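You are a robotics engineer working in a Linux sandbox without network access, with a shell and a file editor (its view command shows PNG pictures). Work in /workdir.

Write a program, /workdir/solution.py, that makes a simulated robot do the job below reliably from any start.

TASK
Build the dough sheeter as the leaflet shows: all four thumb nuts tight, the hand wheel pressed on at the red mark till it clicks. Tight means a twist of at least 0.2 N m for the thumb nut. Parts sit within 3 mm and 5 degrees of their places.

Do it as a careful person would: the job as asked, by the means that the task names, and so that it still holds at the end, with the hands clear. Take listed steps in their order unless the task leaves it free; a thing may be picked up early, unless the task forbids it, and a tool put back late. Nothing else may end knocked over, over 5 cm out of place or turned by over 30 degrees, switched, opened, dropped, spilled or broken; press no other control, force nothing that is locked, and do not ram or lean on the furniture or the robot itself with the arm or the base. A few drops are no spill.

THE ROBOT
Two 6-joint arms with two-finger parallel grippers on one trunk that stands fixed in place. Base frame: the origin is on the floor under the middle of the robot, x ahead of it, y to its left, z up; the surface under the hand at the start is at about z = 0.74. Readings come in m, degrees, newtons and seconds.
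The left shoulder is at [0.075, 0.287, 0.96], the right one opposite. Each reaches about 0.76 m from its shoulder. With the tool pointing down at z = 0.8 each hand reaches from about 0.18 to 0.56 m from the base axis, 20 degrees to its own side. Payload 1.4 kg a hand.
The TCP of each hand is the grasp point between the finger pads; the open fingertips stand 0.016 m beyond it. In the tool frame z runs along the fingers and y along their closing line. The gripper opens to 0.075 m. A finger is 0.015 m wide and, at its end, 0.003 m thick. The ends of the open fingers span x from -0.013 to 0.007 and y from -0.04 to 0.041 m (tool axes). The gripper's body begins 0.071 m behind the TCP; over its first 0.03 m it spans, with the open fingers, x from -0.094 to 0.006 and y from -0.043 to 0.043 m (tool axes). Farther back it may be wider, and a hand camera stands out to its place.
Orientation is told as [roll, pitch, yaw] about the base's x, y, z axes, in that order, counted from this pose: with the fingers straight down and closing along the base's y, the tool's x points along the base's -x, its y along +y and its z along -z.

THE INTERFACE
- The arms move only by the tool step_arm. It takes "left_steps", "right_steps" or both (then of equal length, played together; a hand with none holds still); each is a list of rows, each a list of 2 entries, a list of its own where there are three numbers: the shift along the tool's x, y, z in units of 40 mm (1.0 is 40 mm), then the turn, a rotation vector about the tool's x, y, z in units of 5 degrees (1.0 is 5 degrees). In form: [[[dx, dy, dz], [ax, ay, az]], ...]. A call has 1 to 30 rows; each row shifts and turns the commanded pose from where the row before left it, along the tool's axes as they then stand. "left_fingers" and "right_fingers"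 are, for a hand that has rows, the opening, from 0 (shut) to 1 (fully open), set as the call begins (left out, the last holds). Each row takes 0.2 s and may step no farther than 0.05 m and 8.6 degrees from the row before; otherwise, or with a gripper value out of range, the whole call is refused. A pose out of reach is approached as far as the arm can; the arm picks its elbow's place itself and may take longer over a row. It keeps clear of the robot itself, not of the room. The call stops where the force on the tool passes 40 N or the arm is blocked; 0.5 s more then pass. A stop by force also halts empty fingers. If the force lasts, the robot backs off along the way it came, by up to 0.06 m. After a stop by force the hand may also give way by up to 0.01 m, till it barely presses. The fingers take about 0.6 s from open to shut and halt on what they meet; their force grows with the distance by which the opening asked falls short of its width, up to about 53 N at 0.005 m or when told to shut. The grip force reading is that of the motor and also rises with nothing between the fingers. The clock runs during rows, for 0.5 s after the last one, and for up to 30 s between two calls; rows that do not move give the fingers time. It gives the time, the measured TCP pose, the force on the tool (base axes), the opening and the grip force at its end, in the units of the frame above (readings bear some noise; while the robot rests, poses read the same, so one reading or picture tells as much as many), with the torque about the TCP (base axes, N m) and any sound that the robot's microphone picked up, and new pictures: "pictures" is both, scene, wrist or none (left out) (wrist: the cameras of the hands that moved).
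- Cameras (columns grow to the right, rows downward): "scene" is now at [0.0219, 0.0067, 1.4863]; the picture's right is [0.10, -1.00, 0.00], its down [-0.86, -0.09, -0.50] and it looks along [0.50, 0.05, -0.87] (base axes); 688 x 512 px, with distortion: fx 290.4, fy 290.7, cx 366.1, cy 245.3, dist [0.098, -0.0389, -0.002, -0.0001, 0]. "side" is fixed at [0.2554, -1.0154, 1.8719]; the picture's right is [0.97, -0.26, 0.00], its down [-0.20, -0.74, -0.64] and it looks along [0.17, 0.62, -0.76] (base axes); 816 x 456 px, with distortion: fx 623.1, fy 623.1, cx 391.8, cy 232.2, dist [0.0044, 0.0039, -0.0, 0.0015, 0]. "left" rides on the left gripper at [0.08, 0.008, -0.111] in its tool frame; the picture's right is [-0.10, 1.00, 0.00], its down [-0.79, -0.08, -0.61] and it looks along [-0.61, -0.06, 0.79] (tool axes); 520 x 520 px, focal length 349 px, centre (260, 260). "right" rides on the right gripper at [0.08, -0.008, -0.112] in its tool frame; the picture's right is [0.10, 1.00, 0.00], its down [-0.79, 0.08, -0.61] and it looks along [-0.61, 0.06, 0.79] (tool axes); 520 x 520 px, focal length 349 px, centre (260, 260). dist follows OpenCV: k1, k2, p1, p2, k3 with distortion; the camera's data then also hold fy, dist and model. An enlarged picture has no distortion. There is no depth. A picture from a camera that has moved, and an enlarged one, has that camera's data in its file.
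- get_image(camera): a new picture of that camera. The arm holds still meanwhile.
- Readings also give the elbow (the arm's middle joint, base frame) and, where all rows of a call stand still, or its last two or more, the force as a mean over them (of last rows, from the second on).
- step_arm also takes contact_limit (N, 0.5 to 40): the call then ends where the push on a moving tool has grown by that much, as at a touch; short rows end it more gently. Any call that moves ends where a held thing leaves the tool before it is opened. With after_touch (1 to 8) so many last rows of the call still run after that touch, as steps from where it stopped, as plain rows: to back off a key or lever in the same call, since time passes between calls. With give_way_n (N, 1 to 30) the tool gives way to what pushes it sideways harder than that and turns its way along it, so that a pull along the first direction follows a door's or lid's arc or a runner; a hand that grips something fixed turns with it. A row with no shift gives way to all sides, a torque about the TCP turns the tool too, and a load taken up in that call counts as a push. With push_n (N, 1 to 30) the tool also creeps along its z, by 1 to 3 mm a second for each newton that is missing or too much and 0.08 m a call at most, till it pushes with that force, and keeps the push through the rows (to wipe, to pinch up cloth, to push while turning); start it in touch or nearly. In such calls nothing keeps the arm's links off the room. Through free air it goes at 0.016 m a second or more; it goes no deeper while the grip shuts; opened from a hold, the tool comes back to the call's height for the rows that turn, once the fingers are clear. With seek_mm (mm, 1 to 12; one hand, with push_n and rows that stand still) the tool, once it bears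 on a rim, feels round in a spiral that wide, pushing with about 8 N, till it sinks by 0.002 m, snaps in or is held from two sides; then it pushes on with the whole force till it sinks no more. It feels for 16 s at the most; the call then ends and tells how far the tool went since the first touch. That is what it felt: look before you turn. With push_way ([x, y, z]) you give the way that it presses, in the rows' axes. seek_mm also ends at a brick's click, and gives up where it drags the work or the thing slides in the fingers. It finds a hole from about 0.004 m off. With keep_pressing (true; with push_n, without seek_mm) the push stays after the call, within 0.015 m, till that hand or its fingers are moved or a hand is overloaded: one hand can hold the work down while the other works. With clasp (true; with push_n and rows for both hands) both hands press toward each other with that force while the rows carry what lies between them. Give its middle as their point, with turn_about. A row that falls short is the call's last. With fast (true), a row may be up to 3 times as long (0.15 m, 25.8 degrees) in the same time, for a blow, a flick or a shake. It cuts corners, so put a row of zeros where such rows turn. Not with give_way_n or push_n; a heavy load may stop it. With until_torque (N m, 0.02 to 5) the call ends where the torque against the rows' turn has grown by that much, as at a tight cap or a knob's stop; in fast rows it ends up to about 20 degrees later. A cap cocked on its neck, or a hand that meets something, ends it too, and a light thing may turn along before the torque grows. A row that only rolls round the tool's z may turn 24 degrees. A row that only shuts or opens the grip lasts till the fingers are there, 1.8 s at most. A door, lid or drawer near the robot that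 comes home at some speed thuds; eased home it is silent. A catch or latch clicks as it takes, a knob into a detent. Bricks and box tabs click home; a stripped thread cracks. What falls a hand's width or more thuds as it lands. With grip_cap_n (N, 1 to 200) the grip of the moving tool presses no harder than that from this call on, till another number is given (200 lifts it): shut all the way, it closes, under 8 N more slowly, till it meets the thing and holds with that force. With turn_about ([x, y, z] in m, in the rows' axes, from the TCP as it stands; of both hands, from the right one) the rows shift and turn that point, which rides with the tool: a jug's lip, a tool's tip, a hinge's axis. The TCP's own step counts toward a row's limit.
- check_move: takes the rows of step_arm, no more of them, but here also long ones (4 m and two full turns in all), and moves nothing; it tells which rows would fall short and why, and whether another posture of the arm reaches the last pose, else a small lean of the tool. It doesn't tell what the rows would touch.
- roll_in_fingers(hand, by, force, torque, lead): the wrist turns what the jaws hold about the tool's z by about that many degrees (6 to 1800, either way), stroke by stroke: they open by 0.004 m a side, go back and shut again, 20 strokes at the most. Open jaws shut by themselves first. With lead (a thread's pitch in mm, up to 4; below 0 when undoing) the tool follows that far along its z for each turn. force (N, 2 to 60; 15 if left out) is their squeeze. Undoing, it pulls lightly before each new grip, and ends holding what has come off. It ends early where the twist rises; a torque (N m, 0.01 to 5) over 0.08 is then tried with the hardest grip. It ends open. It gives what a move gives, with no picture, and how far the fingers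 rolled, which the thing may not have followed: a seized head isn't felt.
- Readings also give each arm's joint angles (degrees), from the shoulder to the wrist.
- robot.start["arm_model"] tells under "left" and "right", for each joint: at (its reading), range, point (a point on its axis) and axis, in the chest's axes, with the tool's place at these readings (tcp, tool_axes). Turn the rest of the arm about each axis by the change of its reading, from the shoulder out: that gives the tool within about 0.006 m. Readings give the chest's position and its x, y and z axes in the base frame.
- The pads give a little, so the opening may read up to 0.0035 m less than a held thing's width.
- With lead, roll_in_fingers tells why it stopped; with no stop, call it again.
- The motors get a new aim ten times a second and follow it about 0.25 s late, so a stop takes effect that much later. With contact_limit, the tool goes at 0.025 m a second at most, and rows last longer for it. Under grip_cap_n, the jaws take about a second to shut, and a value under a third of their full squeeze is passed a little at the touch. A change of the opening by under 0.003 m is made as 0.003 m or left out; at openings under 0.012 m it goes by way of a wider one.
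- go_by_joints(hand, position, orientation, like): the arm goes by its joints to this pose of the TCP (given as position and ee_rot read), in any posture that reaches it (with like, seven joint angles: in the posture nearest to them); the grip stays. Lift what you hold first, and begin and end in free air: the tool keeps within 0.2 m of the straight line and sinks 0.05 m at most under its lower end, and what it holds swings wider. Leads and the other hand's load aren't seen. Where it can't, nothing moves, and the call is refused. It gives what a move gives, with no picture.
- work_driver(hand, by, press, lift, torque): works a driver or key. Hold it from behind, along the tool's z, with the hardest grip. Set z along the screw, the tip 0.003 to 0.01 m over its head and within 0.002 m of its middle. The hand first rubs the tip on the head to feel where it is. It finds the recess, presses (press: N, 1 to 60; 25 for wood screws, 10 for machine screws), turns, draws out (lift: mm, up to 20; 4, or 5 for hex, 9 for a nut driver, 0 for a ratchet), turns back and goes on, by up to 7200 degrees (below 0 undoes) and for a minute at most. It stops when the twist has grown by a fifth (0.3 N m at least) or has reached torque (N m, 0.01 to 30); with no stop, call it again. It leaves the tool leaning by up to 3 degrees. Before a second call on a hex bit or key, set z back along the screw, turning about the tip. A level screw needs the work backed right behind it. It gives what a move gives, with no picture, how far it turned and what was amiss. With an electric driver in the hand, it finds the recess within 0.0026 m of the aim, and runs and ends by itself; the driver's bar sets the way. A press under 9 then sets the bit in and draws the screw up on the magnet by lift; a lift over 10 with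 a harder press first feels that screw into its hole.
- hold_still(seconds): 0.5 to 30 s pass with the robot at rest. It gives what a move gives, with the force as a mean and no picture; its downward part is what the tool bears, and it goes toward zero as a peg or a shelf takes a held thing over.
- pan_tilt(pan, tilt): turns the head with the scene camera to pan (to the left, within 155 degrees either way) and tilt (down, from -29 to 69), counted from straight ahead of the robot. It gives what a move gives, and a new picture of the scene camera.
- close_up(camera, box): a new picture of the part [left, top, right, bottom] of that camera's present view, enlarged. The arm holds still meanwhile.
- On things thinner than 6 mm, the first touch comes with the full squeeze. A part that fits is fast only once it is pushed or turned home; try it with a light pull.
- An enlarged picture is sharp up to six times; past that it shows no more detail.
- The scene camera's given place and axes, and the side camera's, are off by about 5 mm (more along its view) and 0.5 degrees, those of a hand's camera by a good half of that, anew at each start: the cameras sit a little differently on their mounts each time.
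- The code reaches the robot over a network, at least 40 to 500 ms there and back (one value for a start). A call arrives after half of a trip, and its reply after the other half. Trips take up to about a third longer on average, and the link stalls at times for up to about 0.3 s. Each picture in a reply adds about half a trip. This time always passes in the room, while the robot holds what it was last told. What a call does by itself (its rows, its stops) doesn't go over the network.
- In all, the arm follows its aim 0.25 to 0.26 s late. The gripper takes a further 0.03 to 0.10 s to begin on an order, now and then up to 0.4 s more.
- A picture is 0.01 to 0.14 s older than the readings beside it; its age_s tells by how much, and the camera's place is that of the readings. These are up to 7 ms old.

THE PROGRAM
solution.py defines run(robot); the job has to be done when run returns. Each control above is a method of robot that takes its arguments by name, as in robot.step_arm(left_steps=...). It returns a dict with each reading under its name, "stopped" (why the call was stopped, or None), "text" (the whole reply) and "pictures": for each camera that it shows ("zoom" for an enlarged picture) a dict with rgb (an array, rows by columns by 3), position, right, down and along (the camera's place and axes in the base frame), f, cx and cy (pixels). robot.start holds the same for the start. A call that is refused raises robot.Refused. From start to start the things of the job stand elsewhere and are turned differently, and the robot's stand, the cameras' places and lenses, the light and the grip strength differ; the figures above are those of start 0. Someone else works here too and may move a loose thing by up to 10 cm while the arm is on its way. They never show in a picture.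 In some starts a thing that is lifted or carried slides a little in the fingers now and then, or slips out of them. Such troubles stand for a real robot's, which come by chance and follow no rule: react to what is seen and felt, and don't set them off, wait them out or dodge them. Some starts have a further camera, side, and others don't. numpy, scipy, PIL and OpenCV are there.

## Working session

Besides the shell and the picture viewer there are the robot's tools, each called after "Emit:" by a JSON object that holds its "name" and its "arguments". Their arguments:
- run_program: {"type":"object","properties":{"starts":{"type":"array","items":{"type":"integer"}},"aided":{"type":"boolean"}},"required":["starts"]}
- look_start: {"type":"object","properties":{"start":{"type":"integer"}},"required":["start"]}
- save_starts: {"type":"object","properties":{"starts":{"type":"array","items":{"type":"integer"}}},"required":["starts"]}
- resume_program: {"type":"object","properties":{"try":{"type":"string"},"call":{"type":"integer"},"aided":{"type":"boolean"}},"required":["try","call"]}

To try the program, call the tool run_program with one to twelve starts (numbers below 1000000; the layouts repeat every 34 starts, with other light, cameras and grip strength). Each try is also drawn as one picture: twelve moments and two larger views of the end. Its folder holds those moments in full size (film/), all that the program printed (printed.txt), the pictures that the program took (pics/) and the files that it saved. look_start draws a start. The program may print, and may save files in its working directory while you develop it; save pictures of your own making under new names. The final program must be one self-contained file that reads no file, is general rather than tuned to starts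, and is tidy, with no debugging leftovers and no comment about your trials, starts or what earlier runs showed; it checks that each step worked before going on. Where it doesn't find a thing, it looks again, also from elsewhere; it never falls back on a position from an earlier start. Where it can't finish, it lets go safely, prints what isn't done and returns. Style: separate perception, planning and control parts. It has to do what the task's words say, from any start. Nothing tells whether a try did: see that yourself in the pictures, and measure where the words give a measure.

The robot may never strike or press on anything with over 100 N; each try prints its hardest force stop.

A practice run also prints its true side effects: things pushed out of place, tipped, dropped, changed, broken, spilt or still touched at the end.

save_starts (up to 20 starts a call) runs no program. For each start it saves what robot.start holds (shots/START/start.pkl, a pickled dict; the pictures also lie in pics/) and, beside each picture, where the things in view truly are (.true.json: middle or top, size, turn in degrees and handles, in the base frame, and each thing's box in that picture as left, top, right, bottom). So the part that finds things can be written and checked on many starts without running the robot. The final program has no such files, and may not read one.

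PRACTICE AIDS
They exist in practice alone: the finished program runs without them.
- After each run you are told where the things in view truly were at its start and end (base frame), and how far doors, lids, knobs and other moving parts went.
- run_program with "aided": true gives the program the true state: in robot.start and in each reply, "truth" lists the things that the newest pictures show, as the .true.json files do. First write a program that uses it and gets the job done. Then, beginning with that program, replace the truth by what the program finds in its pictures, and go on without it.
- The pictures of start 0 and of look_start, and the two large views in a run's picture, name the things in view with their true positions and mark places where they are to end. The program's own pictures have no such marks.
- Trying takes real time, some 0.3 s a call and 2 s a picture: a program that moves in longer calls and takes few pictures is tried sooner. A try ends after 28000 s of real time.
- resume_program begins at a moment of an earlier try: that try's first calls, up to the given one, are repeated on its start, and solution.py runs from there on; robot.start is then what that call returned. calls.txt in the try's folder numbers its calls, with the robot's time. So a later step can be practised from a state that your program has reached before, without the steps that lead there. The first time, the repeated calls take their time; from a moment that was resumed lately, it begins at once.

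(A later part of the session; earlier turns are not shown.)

View /workdir/runs/003_start0/film.png

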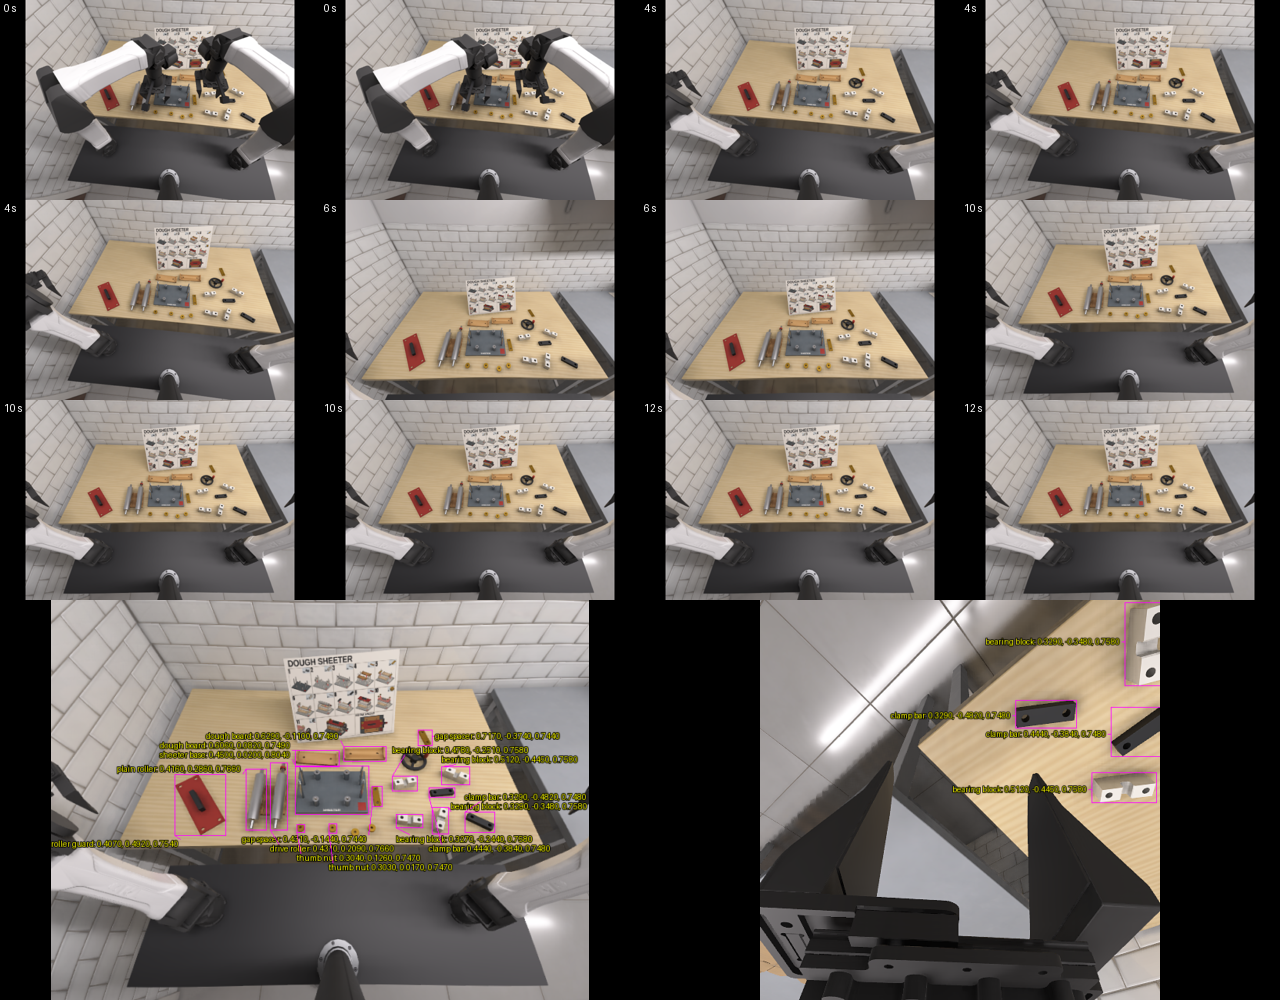

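View /workdir/runs/003_start0/pics/003_zoom.png

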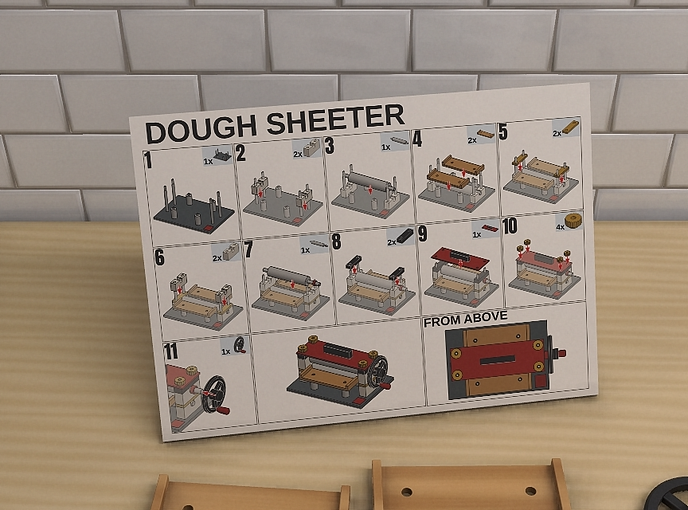

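View /workdir/runs/003_start0/pics/004_zoom.png

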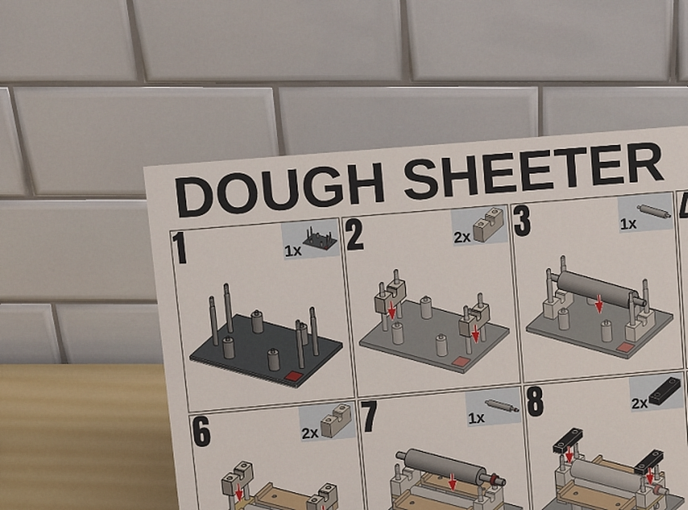

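View /workdir/runs/003_start0/pics/009_zoom.png

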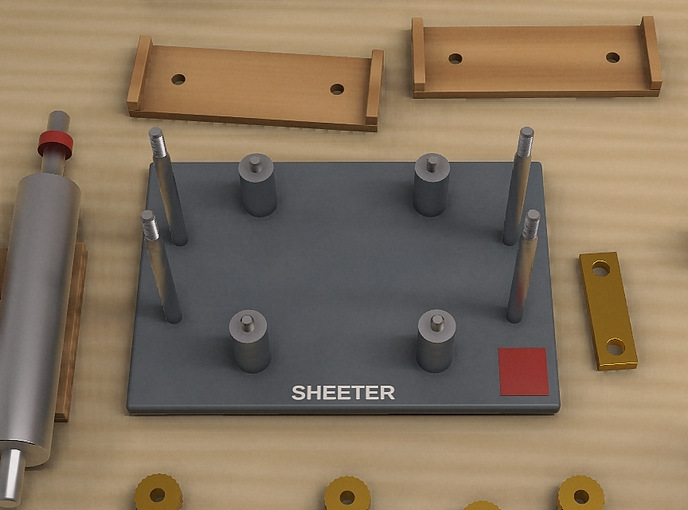

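View /workdir/runs/003_start0/pics/010_zoom.png

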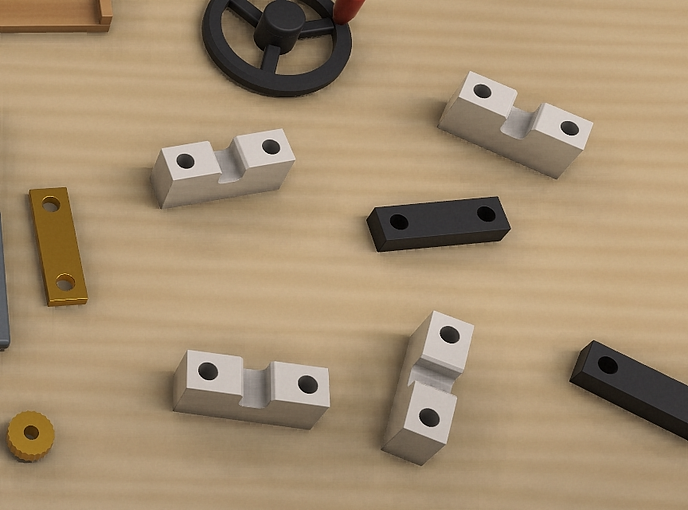

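View /workdir/runs/003_start0/pics/011_zoom.png

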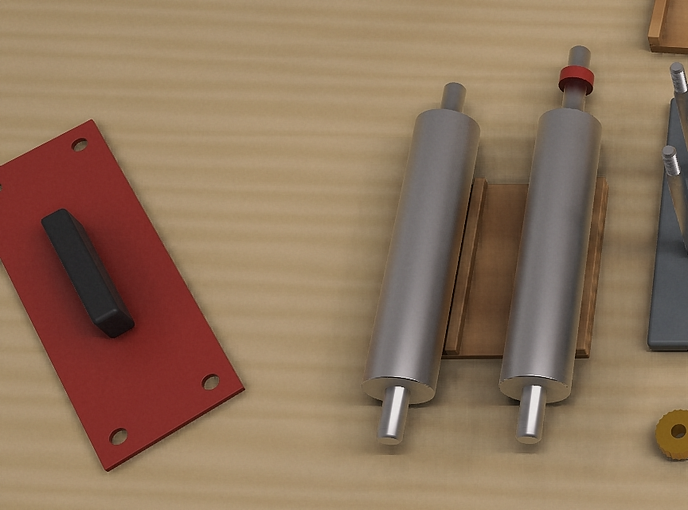

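View /workdir/runs/003_start0/pics/013_zoom.png

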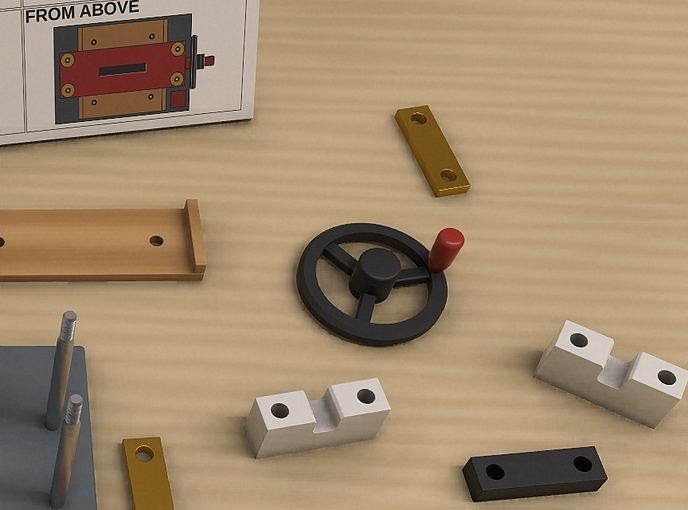

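```bash
cd /workdir; python3 - <<'E'
import json,pickle,glob
for s in range(20):
    th={}
    for f in glob.glob(f'shots/{s}/pics/*.true.json'):
        for t in json.load(open(f))['things']:
            th[(t['name'],tuple(t['centre']))]=t
    st=pickle.load(open(f'shots/{s}/start.pkl','rb'))
    print('start',s,list(st['pictures']),st['left_position'],st['right_position'],st['chest position'],st['head pan, tilt'])
    print('   ','; '.join(f"{k[0].split()[0][:2]}{k[0].split()[1][:2]} {k[1][0]:.2f},{k[1][1]:.2f},{k[1][2]:.3f},{t['yaw']:.0f}" for k,t in sorted(th.items())))
E
```

```text
start 0 ['scene', 'right', 'left', 'side'] [0.258, 0.0911, 1.0232] [0.3016, -0.1454, 1.0232] [0.0, 0.0001, 0.96] [5.6, 60.1]
    bebl 0.33,-0.24,0.758,-8; bebl 0.33,-0.35,0.758,65; bebl 0.48,-0.25,0.758,11; bebl 0.51,-0.45,0.758,-31; clba 0.33,-0.48,0.748,-32; clba 0.44,-0.38,0.748,-174; dobo 0.61,0.08,0.749,86; dobo 0.63,-0.11,0.749,-90; drro 0.43,0.21,0.766,-90; gasp 0.43,-0.14,0.744,94; gasp 0.72,-0.37,0.744,-79; plro 0.42,0.29,0.766,-90; rogu 0.41,0.49,0.754,-143; shba 0.45,0.02,0.804,-90; thnu 0.30,0.02,0.747,62; thnu 0.30,0.13,0.747,-1
start 1 ['scene', 'right', 'left', 'side'] [0.3002, 0.1467, 1.0229] [0.398, -0.2997, 0.8846] [-0.0002, 0.0002, 0.9601] [0.7, 61.0]
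    bebl 0.31,-0.04,0.758,-28; bebl 0.35,-0.22,0.758,101; bebl 0.43,-0.35,0.758,9; bebl 0.48,-0.05,0.758,-85; clba 0.35,-0.34,0.748,61; clba 0.46,-0.20,0.748,-64; dobo 0.60,-0.06,0.749,-86; dobo 0.60,0.20,0.749,-98; drro 0.49,0.36,0.766,-88; gasp 0.48,-0.11,0.744,-71; gasp 0.53,-0.32,0.744,-53; plro 0.47,0.44,0.766,-88; rogu 0.50,0.59,0.754,156; shba 0.45,0.12,0.804,-90; thnu 0.32,0.10,0.747,163; thnu 0.33,0.29,0.747,-71
start 2 ['scene', 'right', 'left', 'side'] [0.3053, 0.2517, 1.023] [0.4006, -0.3008, 0.8841] [0.0001, -0.0002, 0.9601] [6.3, 60.6]
    bebl 0.30,-0.10,0.758,-28; bebl 0.31,0.00,0.758,152; bebl 0.43,-0.33,0.758,-170; bebl 0.51,-0.25,0.758,-121; clba 0.39,-0.16,0.748,-2; clba 0.41,0.05,0.748,-97; dobo 0.57,0.02,0.749,-173; dobo 0.61,0.23,0.749,82; drro 0.47,0.41,0.766,-88; gasp 0.43,-0.05,0.744,-30; gasp 0.73,-0.04,0.744,-169; plro 0.45,0.49,0.766,-88; rogu 0.51,0.62,0.754,-178; shba 0.45,0.22,0.804,-90; thnu 0.29,0.28,0.747,-129; thnu 0.31,0.35,0.747,72
start 3 ['scene', 'right', 'left', 'side'] [0.2967, 0.1527, 1.0234] [0.3029, -0.1427, 1.0231] [-0.0001, 0.0001, 0.9601] [-1.9, 58.6]
    bebl 0.35,-0.34,0.758,-61; bebl 0.52,-0.25,0.758,-31; bebl 0.55,-0.14,0.758,166; bebl 0.58,-0.41,0.758,157; clba 0.39,-0.45,0.748,143; clba 0.46,-0.34,0.748,-87; dobo 0.63,-0.08,0.749,-86; dobo 0.66,0.12,0.749,-91; drro 0.57,0.30,0.766,-91; gasp 0.38,-0.11,0.744,91; gasp 0.39,-0.21,0.744,-26; plro 0.55,0.38,0.766,-91; rogu 0.57,0.51,0.754,-22; shba 0.48,0.07,0.804,-89; thnu 0.35,0.12,0.747,-175; thnu 0.39,0.24,0.747,34
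start 4 ['scene', 'right', 'left', 'side'] [0.2892, 0.1667, 1.0231] [0.3993, -0.2996, 0.8842] [-0.0, 0.0001, 0.9598] [3.6, 59.9]
    bebl 0.29,-0.00,0.758,-83; bebl 0.34,-0.15,0.758,-67; bebl 0.36,-0.28,0.758,-139; bebl 0.37,-0.04,0.758,-171; clba 0.50,-0.03,0.748,-147; clba 0.56,-0.33,0.748,-27; dobo 0.59,0.22,0.749,-94; dobo 0.60,0.03,0.749,-90; drro 0.48,0.36,0.766,-88; gasp 0.43,-0.03,0.744,-18; gasp 0.67,-0.10,0.744,97; plro 0.47,0.44,0.766,-88; rogu 0.53,0.60,0.754,-42; shba 0.45,0.17,0.804,-90; thnu 0.29,0.34,0.747,16; thnu 0.31,0.23,0.747,-70
start 5 ['scene', 'right', 'left', 'side'] [0.299, 0.1475, 1.0238] [0.4, -0.3001, 0.8844] [0.0, 0.0001, 0.9601] [5.4, 56.0]
    bebl 0.35,-0.07,0.758,-13; bebl 0.38,-0.23,0.758,-88; bebl 0.39,-0.30,0.758,-124; bebl 0.39,-0.19,0.758,-101; clba 0.48,-0.09,0.748,81; clba 0.50,-0.01,0.748,-78; dobo 0.65,0.23,0.749,-90; dobo 0.66,0.03,0.749,-85; drro 0.52,0.38,0.766,-91; gasp 0.52,-0.18,0.744,-135; gasp 0.76,-0.13,0.744,9; plro 0.51,0.46,0.766,-91; rogu 0.54,0.63,0.754,15; shba 0.51,0.19,0.804,-91; thnu 0.36,0.27,0.747,-5; thnu 0.38,0.22,0.747,22
start 6 ['scene', 'right', 'left', 'side'] [0.2885, 0.1686, 1.023] [0.4005, -0.2999, 0.8841] [0.0001, -0.0001, 0.96] [4.2, 57.9]
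    bebl 0.25,-0.13,0.758,-169; bebl 0.28,-0.36,0.758,172; bebl 0.29,-0.02,0.758,103; bebl 0.30,-0.27,0.758,-69; clba 0.43,-0.02,0.748,-146; clba 0.61,-0.20,0.748,-7; dobo 0.55,0.02,0.749,-90; dobo 0.56,0.24,0.749,-92; drro 0.41,0.37,0.766,-91; gasp 0.30,-0.20,0.744,90; gasp 0.33,-0.14,0.744,-96; plro 0.40,0.45,0.766,-91; rogu 0.52,0.64,0.754,75; shba 0.40,0.18,0.804,-87; thnu 0.25,0.20,0.747,91; thnu 0.25,0.31,0.747,-142
start 7 ['scene', 'right', 'left', 'side'] [0.2791, 0.1832, 1.0232] [0.28, -0.4336, 1.0215] [0.0, -0.0001, 0.9601] [9.5, 62.4]
    bebl 0.28,-0.31,0.758,55; bebl 0.30,-0.05,0.758,122; bebl 0.41,-0.08,0.758,48; bebl 0.52,-0.14,0.758,93; clba 0.28,-0.18,0.748,-112; clba 0.42,-0.22,0.748,-109; dobo 0.57,-0.02,0.749,-96; dobo 0.58,0.18,0.749,-73; drro 0.46,0.33,0.766,-100; gasp 0.38,-0.33,0.744,97; gasp 0.64,-0.04,0.744,173; plro 0.46,0.41,0.766,-100; rogu 0.43,0.59,0.754,-11; shba 0.41,0.13,0.804,-88; thnu 0.24,0.26,0.747,-161; thnu 0.26,0.18,0.747,-123
start 8 ['scene', 'right', 'left', 'side'] [0.2575, 0.091, 1.0231] [0.2836, -0.1771, 1.0229] [-0.0001, -0.0001, 0.96] [-4.6, 59.8]
    bebl 0.31,-0.34,0.758,49; bebl 0.32,-0.24,0.758,-88; bebl 0.44,-0.35,0.758,99; bebl 0.56,-0.49,0.758,-67; clba 0.34,-0.52,0.748,61; clba 0.55,-0.31,0.748,-131; dobo 0.63,0.07,0.749,-94; dobo 0.64,-0.12,0.749,-92; drro 0.47,0.22,0.766,-97; gasp 0.45,-0.26,0.744,45; gasp 0.45,-0.16,0.744,126; plro 0.46,0.30,0.766,-97; rogu 0.45,0.43,0.754,-14; shba 0.44,0.04,0.804,-92; thnu 0.29,0.07,0.747,-92; thnu 0.31,0.11,0.747,130
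start 9 ['scene', 'right', 'left', 'side'] [0.2486, 0.1144, 1.0232] [0.2619, -0.4637, 1.0228] [0.0001, -0.0001, 0.96] [-0.2, 53.7]
    bebl 0.30,-0.44,0.758,-105; bebl 0.33,-0.21,0.758,-101; bebl 0.45,-0.26,0.758,155; bebl 0.48,-0.17,0.758,-69; clba 0.35,-0.30,0.748,100; clba 0.61,-0.24,0.748,-171; dobo 0.61,-0.06,0.749,-92; dobo 0.62,0.13,0.749,-79; drro 0.45,0.29,0.766,-76; gasp 0.27,-0.10,0.744,-173; gasp 0.47,-0.40,0.744,126; plro 0.42,0.36,0.766,-76; rogu 0.47,0.54,0.754,-145; shba 0.46,0.08,0.804,-88; thnu 0.30,0.00,0.747,-176; thnu 0.33,0.17,0.747,-90
start 10 ['scene', 'right', 'left', 'side'] [0.3213, 0.2286, 1.0232] [0.3997, -0.2997, 0.8844] [-0.0001, -0.0001, 0.96] [4.8, 56.2]
    bebl 0.48,-0.26,0.758,178; bebl 0.54,-0.24,0.758,7; bebl 0.56,-0.01,0.758,82; bebl 0.61,-0.29,0.758,46; clba 0.40,-0.28,0.748,73; clba 0.49,-0.09,0.748,93; dobo 0.69,0.22,0.749,-91; dobo 0.69,0.01,0.749,-90; drro 0.51,0.36,0.766,-92; gasp 0.42,-0.01,0.744,-81; gasp 0.45,-0.16,0.744,-43; plro 0.49,0.44,0.766,-92; rogu 0.53,0.59,0.754,144; shba 0.55,0.16,0.804,-90; thnu 0.40,0.22,0.747,-106; thnu 0.41,0.28,0.747,-13
start 11 ['scene', 'right', 'left', 'side'] [0.2945, 0.1574, 1.0241] [0.3998, -0.2998, 0.8845] [0.0, 0.0001, 0.96] [2.9, 61.5]
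    bebl 0.27,-0.24,0.758,-122; bebl 0.28,-0.34,0.758,142; bebl 0.33,-0.14,0.758,-79; bebl 0.36,-0.04,0.758,-142; clba 0.40,-0.34,0.748,-21; clba 0.53,-0.35,0.748,144; dobo 0.55,0.03,0.749,-90; dobo 0.55,0.23,0.749,-90; drro 0.40,0.37,0.766,-85; gasp 0.38,-0.23,0.744,96; gasp 0.43,-0.11,0.744,-92; plro 0.38,0.45,0.766,-85; rogu 0.45,0.60,0.754,-150; shba 0.40,0.17,0.804,-94; thnu 0.23,0.34,0.747,165; thnu 0.27,0.20,0.747,-74
start 12 ['scene', 'right', 'left', 'side'] [0.2989, 0.148, 1.0244] [0.3993, -0.2995, 0.8846] [-0.0002, -0.0001, 0.9601] [3.1, 60.6]
    bebl 0.28,0.01,0.758,-3; bebl 0.29,-0.30,0.758,13; bebl 0.30,-0.10,0.758,-4; bebl 0.39,-0.23,0.758,-88; clba 0.37,-0.31,0.748,-54; clba 0.50,-0.29,0.748,83; dobo 0.59,0.22,0.749,-90; dobo 0.60,0.03,0.749,-90; drro 0.49,0.37,0.766,-88; gasp 0.38,-0.17,0.744,-113; gasp 0.40,-0.10,0.744,-83; plro 0.47,0.45,0.766,-88; rogu 0.57,0.60,0.754,9; shba 0.44,0.11,0.804,-81; thnu 0.28,0.35,0.747,107; thnu 0.29,0.26,0.747,62
start 13 ['scene', 'right', 'left', 'side'] [0.3016, 0.142, 1.0234] [0.2795, -0.4329, 1.0187] [-0.0001, 0.0, 0.96] [8.1, 63.0]
    bebl 0.35,-0.05,0.758,-16; bebl 0.41,-0.20,0.758,0; bebl 0.51,-0.22,0.758,-54; bebl 0.53,-0.35,0.758,-26; clba 0.38,-0.33,0.748,-62; clba 0.46,-0.12,0.748,-85; dobo 0.60,0.03,0.749,-91; dobo 0.60,0.22,0.749,-92; drro 0.46,0.37,0.766,-94; gasp 0.44,-0.04,0.744,165; gasp 0.57,-0.13,0.744,24; plro 0.45,0.45,0.766,-94; rogu 0.43,0.63,0.754,-119; shba 0.45,0.17,0.804,-90; thnu 0.31,0.28,0.747,20; thnu 0.31,0.23,0.747,-59
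start 14 ['scene', 'right', 'left', 'side'] [0.2917, 0.2652, 1.0229] [0.399, -0.2993, 0.8843] [-0.0001, -0.0, 0.9599] [16.8, 60.2]
    bebl 0.34,-0.07,0.758,73; bebl 0.42,-0.18,0.758,-166; bebl 0.51,-0.16,0.758,54; bebl 0.52,-0.25,0.758,-98; clba 0.46,0.01,0.748,107; clba 0.63,-0.09,0.748,77; dobo 0.65,0.07,0.749,-93; dobo 0.66,0.27,0.749,-88; drro 0.55,0.41,0.766,-88; gasp 0.36,0.01,0.744,75; gasp 0.46,-0.07,0.744,53; plro 0.53,0.49,0.766,-88; rogu 0.49,0.68,0.754,105; shba 0.49,0.21,0.804,-89; thnu 0.32,0.25,0.747,-136; thnu 0.36,0.37,0.747,-42
start 15 ['scene', 'right', 'left', 'side'] [0.2635, 0.0698, 1.0233] [0.2757, -0.1869, 1.0233] [0.0001, -0.0, 0.96] [-3.0, 59.1]
    bebl 0.32,-0.24,0.758,27; bebl 0.33,-0.43,0.758,44; bebl 0.34,-0.35,0.758,-81; bebl 0.39,-0.17,0.758,-1; clba 0.51,-0.11,0.748,82; clba 0.54,-0.41,0.748,162; dobo 0.60,0.12,0.749,-81; dobo 0.61,-0.09,0.749,-90; drro 0.47,0.26,0.766,-91; gasp 0.43,-0.42,0.744,-51; gasp 0.49,-0.25,0.744,54; plro 0.46,0.34,0.766,-91; rogu 0.45,0.50,0.754,-37; shba 0.45,0.07,0.804,-90; thnu 0.31,0.19,0.747,173; thnu 0.32,0.07,0.747,-126
start 16 ['scene', 'right', 'left', 'side'] [0.2821, 0.1782, 1.0231] [0.3996, -0.2996, 0.8844] [-0.0001, -0.0001, 0.96] [8.1, 58.2]
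    bebl 0.35,-0.12,0.758,2; bebl 0.37,-0.23,0.758,-89; bebl 0.50,-0.28,0.758,117; bebl 0.53,0.01,0.758,-85; clba 0.38,-0.32,0.748,166; clba 0.57,-0.14,0.748,8; dobo 0.65,0.03,0.749,-85; dobo 0.65,0.23,0.749,-92; drro 0.50,0.37,0.766,-88; gasp 0.38,-0.01,0.744,119; gasp 0.46,-0.17,0.744,-87; plro 0.48,0.44,0.766,-88; rogu 0.49,0.60,0.754,-41; shba 0.49,0.19,0.804,-92; thnu 0.34,0.23,0.747,-77; thnu 0.37,0.28,0.747,84
start 17 ['scene', 'right', 'left', 'side'] [0.2971, 0.1532, 1.0231] [0.2674, -0.4499, 1.0212] [0.0001, 0.0003, 0.9599] [10.1, 62.8]
    bebl 0.36,-0.31,0.758,134; bebl 0.42,-0.21,0.758,-22; bebl 0.52,-0.43,0.758,118; bebl 0.76,-0.19,0.758,168; clba 0.33,-0.02,0.748,175; clba 0.60,-0.29,0.748,-108; dobo 0.66,-0.02,0.749,-91; dobo 0.67,0.19,0.749,-95; drro 0.49,0.32,0.766,-91; gasp 0.39,-0.09,0.744,31; gasp 0.49,-0.17,0.744,-163; plro 0.48,0.39,0.766,-91; rogu 0.49,0.56,0.754,-21; shba 0.51,0.12,0.804,-88; thnu 0.35,0.25,0.747,125; thnu 0.38,0.15,0.747,9
start 18 ['scene', 'right', 'left', 'side'] [0.2678, 0.4496, 1.0227] [0.2509, -0.4701, 1.0216] [0.0, -0.0001, 0.96] [-3.2, 61.8]
    bebl 0.40,-0.32,0.758,-31; bebl 0.40,-0.10,0.758,147; bebl 0.42,-0.20,0.758,17; bebl 0.49,-0.35,0.758,-163; clba 0.46,-0.44,0.748,83; clba 0.64,-0.35,0.748,-177; dobo 0.70,0.14,0.749,-86; dobo 0.71,-0.06,0.749,84; drro 0.56,0.27,0.766,-90; gasp 0.52,-0.27,0.744,80; gasp 0.54,-0.13,0.744,148; plro 0.55,0.34,0.766,-90; rogu 0.56,0.47,0.754,-24; shba 0.55,0.07,0.804,-89; thnu 0.38,0.10,0.747,166; thnu 0.39,0.20,0.747,94
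start 19 ['scene', 'right', 'left', 'side'] [0.3206, 0.2318, 1.0231] [0.2868, -0.4239, 1.0216] [0.0001, 0.0, 0.9599] [1.8, 64.0]
    bebl 0.28,-0.09,0.758,-95; bebl 0.28,-0.17,0.758,-122; bebl 0.38,-0.20,0.758,127; bebl 0.44,-0.37,0.758,-110; clba 0.29,-0.30,0.748,-97; clba 0.43,-0.10,0.748,87; dobo 0.55,0.03,0.749,-90; dobo 0.55,0.23,0.749,-90; drro 0.44,0.36,0.766,-92; gasp 0.39,-0.03,0.744,60; gasp 0.48,-0.20,0.744,34; plro 0.43,0.44,0.766,-92; rogu 0.48,0.60,0.754,-150; shba 0.40,0.16,0.804,-95; thnu 0.24,0.16,0.747,-148; thnu 0.24,0.26,0.747,-69
```

```bash
mkdir -p /workdir/dev; cd /workdir; cat > dev/xlib.py <<'E'
import numpy as np, cv2, time, pickle
from scipy.spatial.transform import Rotation as Rot
np.set_printoptions(precision=4,suppress=True,linewidth=160)
R0=np.diag([-1.,1,-1])
def Rof(rpy): return Rot.from_euler('xyz',rpy,degrees=True).as_matrix()@R0
def rpy(R): return Rot.from_matrix(R@R0).as_euler('xyz',degrees=True)
def rows(p,R,p1,R1,n=None,step=0.04):
    rv=Rot.from_matrix(R.T@R1).as_rotvec()
    if n is None: n=int(max(1,np.ceil(np.linalg.norm(p1-p)/step),np.ceil(np.degrees(np.linalg.norm(rv))/8)))
    out=[];Rc=R
    for i in range(n):
        out.append([[float(x) for x in Rc.T@(p1-p)/n/0.04],[float(x) for x in np.degrees(rv/n)/5]])
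        Rc=Rc@Rot.from_rotvec(rv/n).as_matrix()
    return out
class X:
    def __init__(s,robot):
        s.robot=robot; s.r=robot.start; s.log=[]
    def pose(s,h): return np.array(s.r[h+'_position']),Rof(s.r[h+'_ee_rot'])
    def go(s,h,p,e,fingers=None,step=0.04,**kw):
        p0,Ra=s.pose(h)
        a={h+'_steps':rows(p0,Ra,np.array(p,float),Rof(e) if np.ndim(e)==1 else e,step=step)}
        if fingers is not None: a[h+'_fingers']=fingers
        s.r=s.robot.step_arm(**a,**kw); s.show(h,p); return s.r
    def show(s,h,p=None):
        r=s.r
        print(h,r['time_s'],'to',p,'at',r[h+'_position'],r[h+'_ee_rot'],'F',r[h+'_wrist_force'],'w',r[h+'_gripper_width'],r[h+'_grasp_force'],r['stopped'])
    def park(s):
        a={}
        for h,sg in (('left',1),('right',-1)):
            a[h+'_steps']=rows(*s.pose(h),np.array([0.22,sg*0.55,1.02]),Rof([0,0,sg*50]),15)
        s.r=s.robot.step_arm(**a)
    def zoom(s,cam,pic,P,half):
        u,v=px(pic,P)
        H,W=pic['rgb'].shape[:2]
        hw,hh=half,half*H/W
        u=min(max(u,hw),W-hw); v=min(max(v,hh),H-hh)
        return s.robot.close_up(camera=cam,box=[int(u-hw),int(v-hh),int(u+hw),int(v+hh)])['pictures']['zoom']
def px(pic,P):
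    d=np.array(P)-pic['position']; z=d@pic['along']
    return pic['cx']+pic['f']*(d@pic['right'])/z, pic['cy']+pic['f']*(d@pic['down'])/z
E
cat > solution.py <<'E'
import sys,os
sys.path.insert(0,'/workdir/dev')
from xlib import *
def run(robot):
    print(os.getcwd(), os.listdir('.'), os.cpu_count())
    t0=time.time()
    x=X(robot); x.park()
    r=x.go('right',[0.55,-0.05,1.0],[0,-45,10],pictures='wrist')
    pic=r['pictures']['right']
    for j in range(2):
      for i in range(3):
        robot.close_up(camera='right',box=[40+i*140,0+j*140,40+i*140+160,j*140+160])
    print('t',time.time()-t0)
    x.go('right',[0.45,-0.08,0.93],[0,0,0],pictures='wrist')
    for d in [0,0,0,0.5,0.5,0.5,0.5,0.5,0.5,-0.5,-0.5,-0.5,-0.5,-0.5,-0.5,2,2,-2,-2,0,0]:
        x.r=robot.step_arm(right_steps=[[[d/40,d/40,0],[0,0,0]]]); x.show('right',d)
    for d in [0.5,0.5,0.5,0.5,0.5,0.5,-0.5,-0.5,-0.5,-0.5,-0.5,-0.5,2,2,-2,-2,0,0]:
        x.r=robot.step_arm(right_steps=[[[0,0,d/40],[0,0,0]]]); x.show('right',d)
    print(x.r['text'])
    print('t',time.time()-t0)
E
```

```text
(no output)
```

Emit:
{"name": "run_program", "arguments": {"starts": [0]}}

```text
start 0: the program ran to its end; ended at 53 s after 48 calls; force stops 0; side effects: none; picture: runs/004_start0/film.png
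truly, at the start (base frame, m): sheeter base middle [0.45, 0.02, 0.804], turned -90.0 degrees; bearing block middle [0.327, -0.244, 0.758], turned -8.0 degrees; bearing block middle [0.329, -0.348, 0.758], turned 65.0 degrees; bearing block middle [0.512, -0.445, 0.758], turned -31.0 degrees; bearing block middle [0.478, -0.251, 0.758], turned 11.0 degrees; gap spacer middle [0.717, -0.374, 0.744], turned -79.0 degrees; clamp bar middle [0.329, -0.482, 0.748], turned -32.0 degrees; dough board middle [0.606, 0.082, 0.749], turned 86.0 degrees; gap spacer middle [0.431, -0.144, 0.744], turned 94.0 degrees; clamp bar middle [0.444, -0.384, 0.748], turned -174.0 degrees; dough board middle [0.629, -0.11, 0.749], turned -90.0 degrees; plain roller middle [0.416, 0.286, 0.766], turned -90.0 degrees; drive roller middle [0.431, 0.209, 0.766], turned -90.0 degrees; roller guard middle [0.407, 0.492, 0.754], turned -143.0 degrees; thumb nut middle [0.304, 0.126, 0.747], turned -1.0 degrees; thumb nut middle [0.303, 0.017, 0.747], turned 62.0 degrees
truly, at the end (base frame, m): sheeter base middle [0.45, 0.02, 0.804], turned -90.0 degrees; bearing block middle [0.327, -0.244, 0.758], turned -8.0 degrees; bearing block middle [0.329, -0.348, 0.758], turned 65.0 degrees; bearing block middle [0.512, -0.445, 0.758], turned -31.0 degrees; bearing block middle [0.478, -0.251, 0.758], turned 11.0 degrees; gap spacer middle [0.717, -0.374, 0.744], turned -79.0 degrees; clamp bar middle [0.329, -0.482, 0.748], turned -32.0 degrees; dough board middle [0.606, 0.082, 0.749], turned 86.0 degrees; gap spacer middle [0.431, -0.144, 0.744], turned 94.0 degrees; clamp bar middle [0.444, -0.384, 0.748], turned -174.0 degrees; dough board middle [0.629, -0.11, 0.749], turned -90.0 degrees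; plain roller middle [0.416, 0.286, 0.766], turned -90.0 degrees; drive roller middle [0.431, 0.209, 0.766], turned -90.0 degrees; roller guard middle [0.407, 0.492, 0.754], turned -143.0 degrees; thumb nut middle [0.304, 0.126, 0.747], turned -1.0 degrees; thumb nut middle [0.303, 0.017, 0.747], turned 62.0 degrees
 0.0 None
right 37.8 to 0.5 at [0.4605, -0.0745, 0.9289] [0.9, -4.6, 0.5] F [1.5, 0.5, 0.7] w 0.075 0.1 None
right 38.8 to 0.5 at [0.4615, -0.0745, 0.9295] [1.0, -4.8, 0.4] F [-1.5, -0.2, -0.8] w 0.075 0.0 None
right 39.9 to 0.5 at [0.4616, -0.0743, 0.9292] [1.0, -4.8, 0.4] F [-1.9, -0.3, -0.8] w 0.075 0.0 None
right 40.9 to 0.5 at [0.4617, -0.0743, 0.9292] [1.0, -4.8, 0.4] F [-1.6, -0.5, -1.0] w 0.075 0.0 None
right 41.9 to -0.5 at [0.4617, -0.0743, 0.9292] [1.0, -4.8, 0.4] F [-1.5, -0.8, -1.1] w 0.075 0.0 None
right 43.0 to -0.5 at [0.4634, -0.0732, 0.93] [1.2, -5.2, 0.4] F [-2.9, -1.3, -1.5] w 0.075 0.0 None
right 44.0 to -0.5 at [0.4642, -0.0729, 0.9307] [1.3, -5.4, 0.4] F [-2.0, -0.5, 0.2] w 0.075 0.1 None
right 45.0 to -0.5 at [0.4642, -0.0729, 0.9307] [1.3, -5.4, 0.4] F [-2.0, -0.5, -1.4] w 0.075 0.0 None
right 46.1 to -0.5 at [0.4653, -0.0723, 0.9311] [1.4, -5.7, 0.4] F [-1.3, -1.3, -0.4] w 0.075 0.1 None
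right 47.1 to -0.5 at [0.466, -0.0722, 0.9319] [1.5, -5.8, 0.4] F [-2.7, -1.8, -1.4] w 0.075 0.1 None
right 48.2 to 2 at [0.4635, -0.0735, 0.929] [1.1, -5.1, 0.4] F [1.1, 1.0, -0.1] w 0.075 0.0 None
right 49.2 to 2 at [0.4614, -0.0741, 0.928] [0.9, -4.7, 0.5] F [2.1, 2.1, 1.5] w 0.075 0.2 None
right 50.2 to -2 at [0.4636, -0.0737, 0.9303] [1.2, -5.2, 0.4] F [2.2, 1.2, -0.2] w 0.075 0.1 None
right 51.2 to -2 at [0.4653, -0.0727, 0.9322] [1.5, -5.7, 0.4] F [-1.5, -0.8, -1.8] w 0.075 0.0 None
right 52.2 to 0 at [0.4654, -0.0726, 0.9323] [1.5, -5.8, 0.4] F [-1.8, -1.4, -1.2] w 0.075 0.0 None
right 53.2 to 0 at [0.4654, -0.0726, 0.9323] [1.5, -5.8, 0.4] F [-1.7, -1.1, -0.9] w 0.075 0.0 None
time_s: 53.2
left_position: [0.2186, 0.55, 1.0214]
left_ee_rot: [0.1, -0.2, 49.9]
left_wrist_force: [-0.3, 0.0, 0.4]
left_mean force: [0.17, 0.4, 0.01]
left_torque: [0.01, 0.0, -0.02]
left_gripper_width: 0.075
left_grasp_force: 0.0
left_joint angles: [-56.6, 15.6, 0.0, 77.3, 86.9, 90.1, -6.6]
left_elbow: [0.1099, 0.3759, 1.2139]
right_position: [0.4654, -0.0726, 0.9323]
right_ee_rot: [1.5, -5.8, 0.4]
right_wrist_force: [-1.7, -1.1, -0.9]
right_mean force: [-1.61, -1.13, -0.82]
right_torque: [0.06, -0.13, 0.02]
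right_gripper_width: 0.075
right_grasp_force: 0.0
right_joint angles: [27.3, 54.4, 0.0, 35.0, 84.7, 91.3, 26.8]
right_elbow: [0.2689, -0.1919, 1.114]
right joints allow a turn about the tool's z of: [90.0, -10.0]
chest position: [0.0, 0.0001, 0.96]
chest axes: [[1.0, 0.0, 0.0], [0.0, 1.0, 0.0], [0.0, 0.0, 1.0]]
head pan, tilt: [5.6, 60.1]
t 39.812865018844604
```

```bash
cd /workdir; head -30 runs/004_start0/printed.txt; python3 - <<'E'
import cv2,numpy as np
ims=[cv2.imread(f'runs/004_start0/pics/{i:03d}_zoom.png') for i in range(2,8)]
print([i.shape for i in ims])
cv2.imwrite('/tmp/a.png',np.vstack([np.hstack(ims[:3]),np.hstack(ims[3:])])[::-1,::-1])
E
ls runs/004_start0/pics
```

```text
/workdir/runs/004_start0 ['.link', 'solution.py', 'printed.txt', 'pics'] 2
right 7.8 to [0.55, -0.05, 1.0] at [0.551, -0.0516, 1.0019] [0.2, -45.2, 9.9] F [1.6, 0.3, 0.7] w 0.075 0.0 None
t 8.98703384399414
right 12.8 to [0.45, -0.08, 0.93] at [0.4621, -0.075, 0.9309] [0.9, -5.1, 0.5] F [1.6, 1.7, -0.2] w 0.075 0.1 None
right 13.9 to 0 at [0.4636, -0.0742, 0.9311] [1.2, -5.3, 0.5] F [-1.6, -1.2, -0.8] w 0.075 0.1 None
right 15.0 to 0 at [0.4636, -0.0742, 0.9311] [1.2, -5.3, 0.5] F [-2.4, 0.2, -0.9] w 0.075 0.0 None
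right 16.0 to 0 at [0.4636, -0.0742, 0.9311] [1.2, -5.3, 0.5] F [-1.5, -1.9, -1.2] w 0.075 0.0 None
right 17.1 to 0.5 at [0.4642, -0.0732, 0.9321] [1.3, -5.5, 0.6] F [-1.5, -0.8, -0.6] w 0.075 0.0 None
right 18.1 to 0.5 at [0.4634, -0.0724, 0.9315] [1.3, -5.4, 0.6] F [0.1, -0.2, 0.7] w 0.075 0.0 None
right 19.1 to 0.5 at [0.4634, -0.0723, 0.9314] [1.3, -5.4, 0.6] F [0.4, -0.7, -0.2] w 0.075 0.0 None
right 20.2 to 0.5 at [0.4603, -0.0729, 0.9297] [1.0, -4.7, 0.7] F [1.6, 0.4, 0.0] w 0.075 0.1 None
right 21.2 to 0.5 at [0.4584, -0.0728, 0.9311] [0.9, -4.7, 0.7] F [2.5, 0.8, 0.2] w 0.075 0.1 None
right 22.3 to 0.5 at [0.4583, -0.0728, 0.9309] [0.9, -4.6, 0.7] F [0.5, 0.6, 0.0] w 0.075 0.1 None
right 23.3 to -0.5 at [0.4583, -0.0728, 0.9309] [0.9, -4.6, 0.7] F [0.8, 0.2, 0.4] w 0.075 0.2 None
right 24.3 to -0.5 at [0.4613, -0.0722, 0.9325] [1.2, -5.3, 0.6] F [-2.0, -0.7, -0.4] w 0.075 0.0 None
right 25.3 to -0.5 at [0.4621, -0.0723, 0.9327] [1.3, -5.3, 0.5] F [-2.4, -1.0, -0.9] w 0.075 0.2 None
right 26.3 to -0.5 at [0.4623, -0.073, 0.9313] [1.2, -5.2, 0.5] F [2.2, 1.3, -0.4] w 0.075 0.0 None
right 27.4 to -0.5 at [0.463, -0.0729, 0.9319] [1.3, -5.3, 0.5] F [-2.2, -0.6, -0.6] w 0.075 0.3 None
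right 28.4 to -0.5 at [0.4631, -0.0729, 0.932] [1.3, -5.4, 0.4] F [-2.1, -0.2, -1.8] w 0.075 0.0 None
right 29.6 to 2 at [0.4601, -0.0723, 0.9306] [1.0, -4.9, 0.6] F [-0.5, -0.4, -1.3] w 0.075 0.0 None
right 30.7 to 2 at [0.4567, -0.071, 0.9307] [0.9, -4.5, 0.7] F [-2.0, -0.8, -0.3] w 0.075 0.1 None
right 31.7 to -2 at [0.4566, -0.0737, 0.9302] [0.7, -4.2, 0.5] F [0.8, 0.3, 0.4] w 0.075 0.0 None
right 32.7 to -2 at [0.4612, -0.0741, 0.931] [1.1, -4.9, 0.4] F [-1.6, -0.5, -0.6] w 0.075 0.0 None
right 33.7 to 0 at [0.4612, -0.0741, 0.931] [1.1, -4.9, 0.4] F [-0.5, -0.1, -0.6] w 0.075 0.1 None
right 34.8 to 0 at [0.4612, -0.0742, 0.931] [1.1, -4.9, 0.4] F [-0.8, -0.3, -0.5] w 0.075 0.1 None
right 35.8 to 0.5 at [0.4635, -0.0732, 0.9306] [1.2, -5.2, 0.4] F [-2.5, -0.6, -0.7] w 0.075 0.1 None
right 36.8 to 0.5 at [0.4606, -0.0744, 0.9291] [0.9, -4.6, 0.5] F [2.7, 1.2, -0.1] w 0.075 0.0 None
right 37.8 to 0.5 at [0.4605, -0.0745, 0.9289] [0.9, -4.6, 0.5] F [1.5, 0.5, 0.7] w 0.075 0.1 None
right 38.8 to 0.5 at [0.4615, -0.0745, 0.9295] [1.0, -4.8, 0.4] F [-1.5, -0.2, -0.8] w 0.075 0.0 None
right 39.9 to 0.5 at [0.4616, -0.0743, 0.9292] [1.0, -4.8, 0.4] F [-1.9, -0.3, -0.8] w 0.075 0.0 None
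000_left.json
000_left.png
000_right.json
000_right.png
000_scene.json
000_scene.png
000_side.json
000_side.png
002_right.json
002_right.png
004_zoom.json
004_zoom.png
005_zoom.json
005_zoom.png
006_zoom.json
006_zoom.png
007_zoom.json
007_zoom.png
008_zoom.json
008_zoom.png
009_zoom.json
009_zoom.png
010_right.json
010_right.png[ WARN:0@0.014] global loadsave.cpp:275 findDecoder imread_('runs/004_start0/pics/002_zoom.png'): can't open/read file: check file path/integrity
[ WARN:0@0.014] global loadsave.cpp:275 findDecoder imread_('runs/004_start0/pics/003_zoom.png'): can't open/read file: check file path/integrity
Traceback (most recent call last):
  File "<stdin>", line 3, in <module>
AttributeError: 'NoneType' object has no attribute 'shape'
```

View /tmp/a.png

```text
The path /tmp/a.png does not exist. Please provide a valid path.
```

```bash
cd /workdir; python3 - <<'E'
import cv2,numpy as np
ims=[cv2.imread(f'runs/004_start0/pics/{i:03d}_zoom.png') for i in range(4,10)]
print([i.shape for i in ims])
cv2.imwrite('/tmp/a.png',np.vstack([np.hstack(ims[:3]),np.hstack(ims[3:])])[::-1,::-1])
E
```

```text
[(520, 520, 3), (520, 520, 3), (520, 520, 3), (520, 520, 3), (520, 520, 3), (520, 520, 3)]
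```

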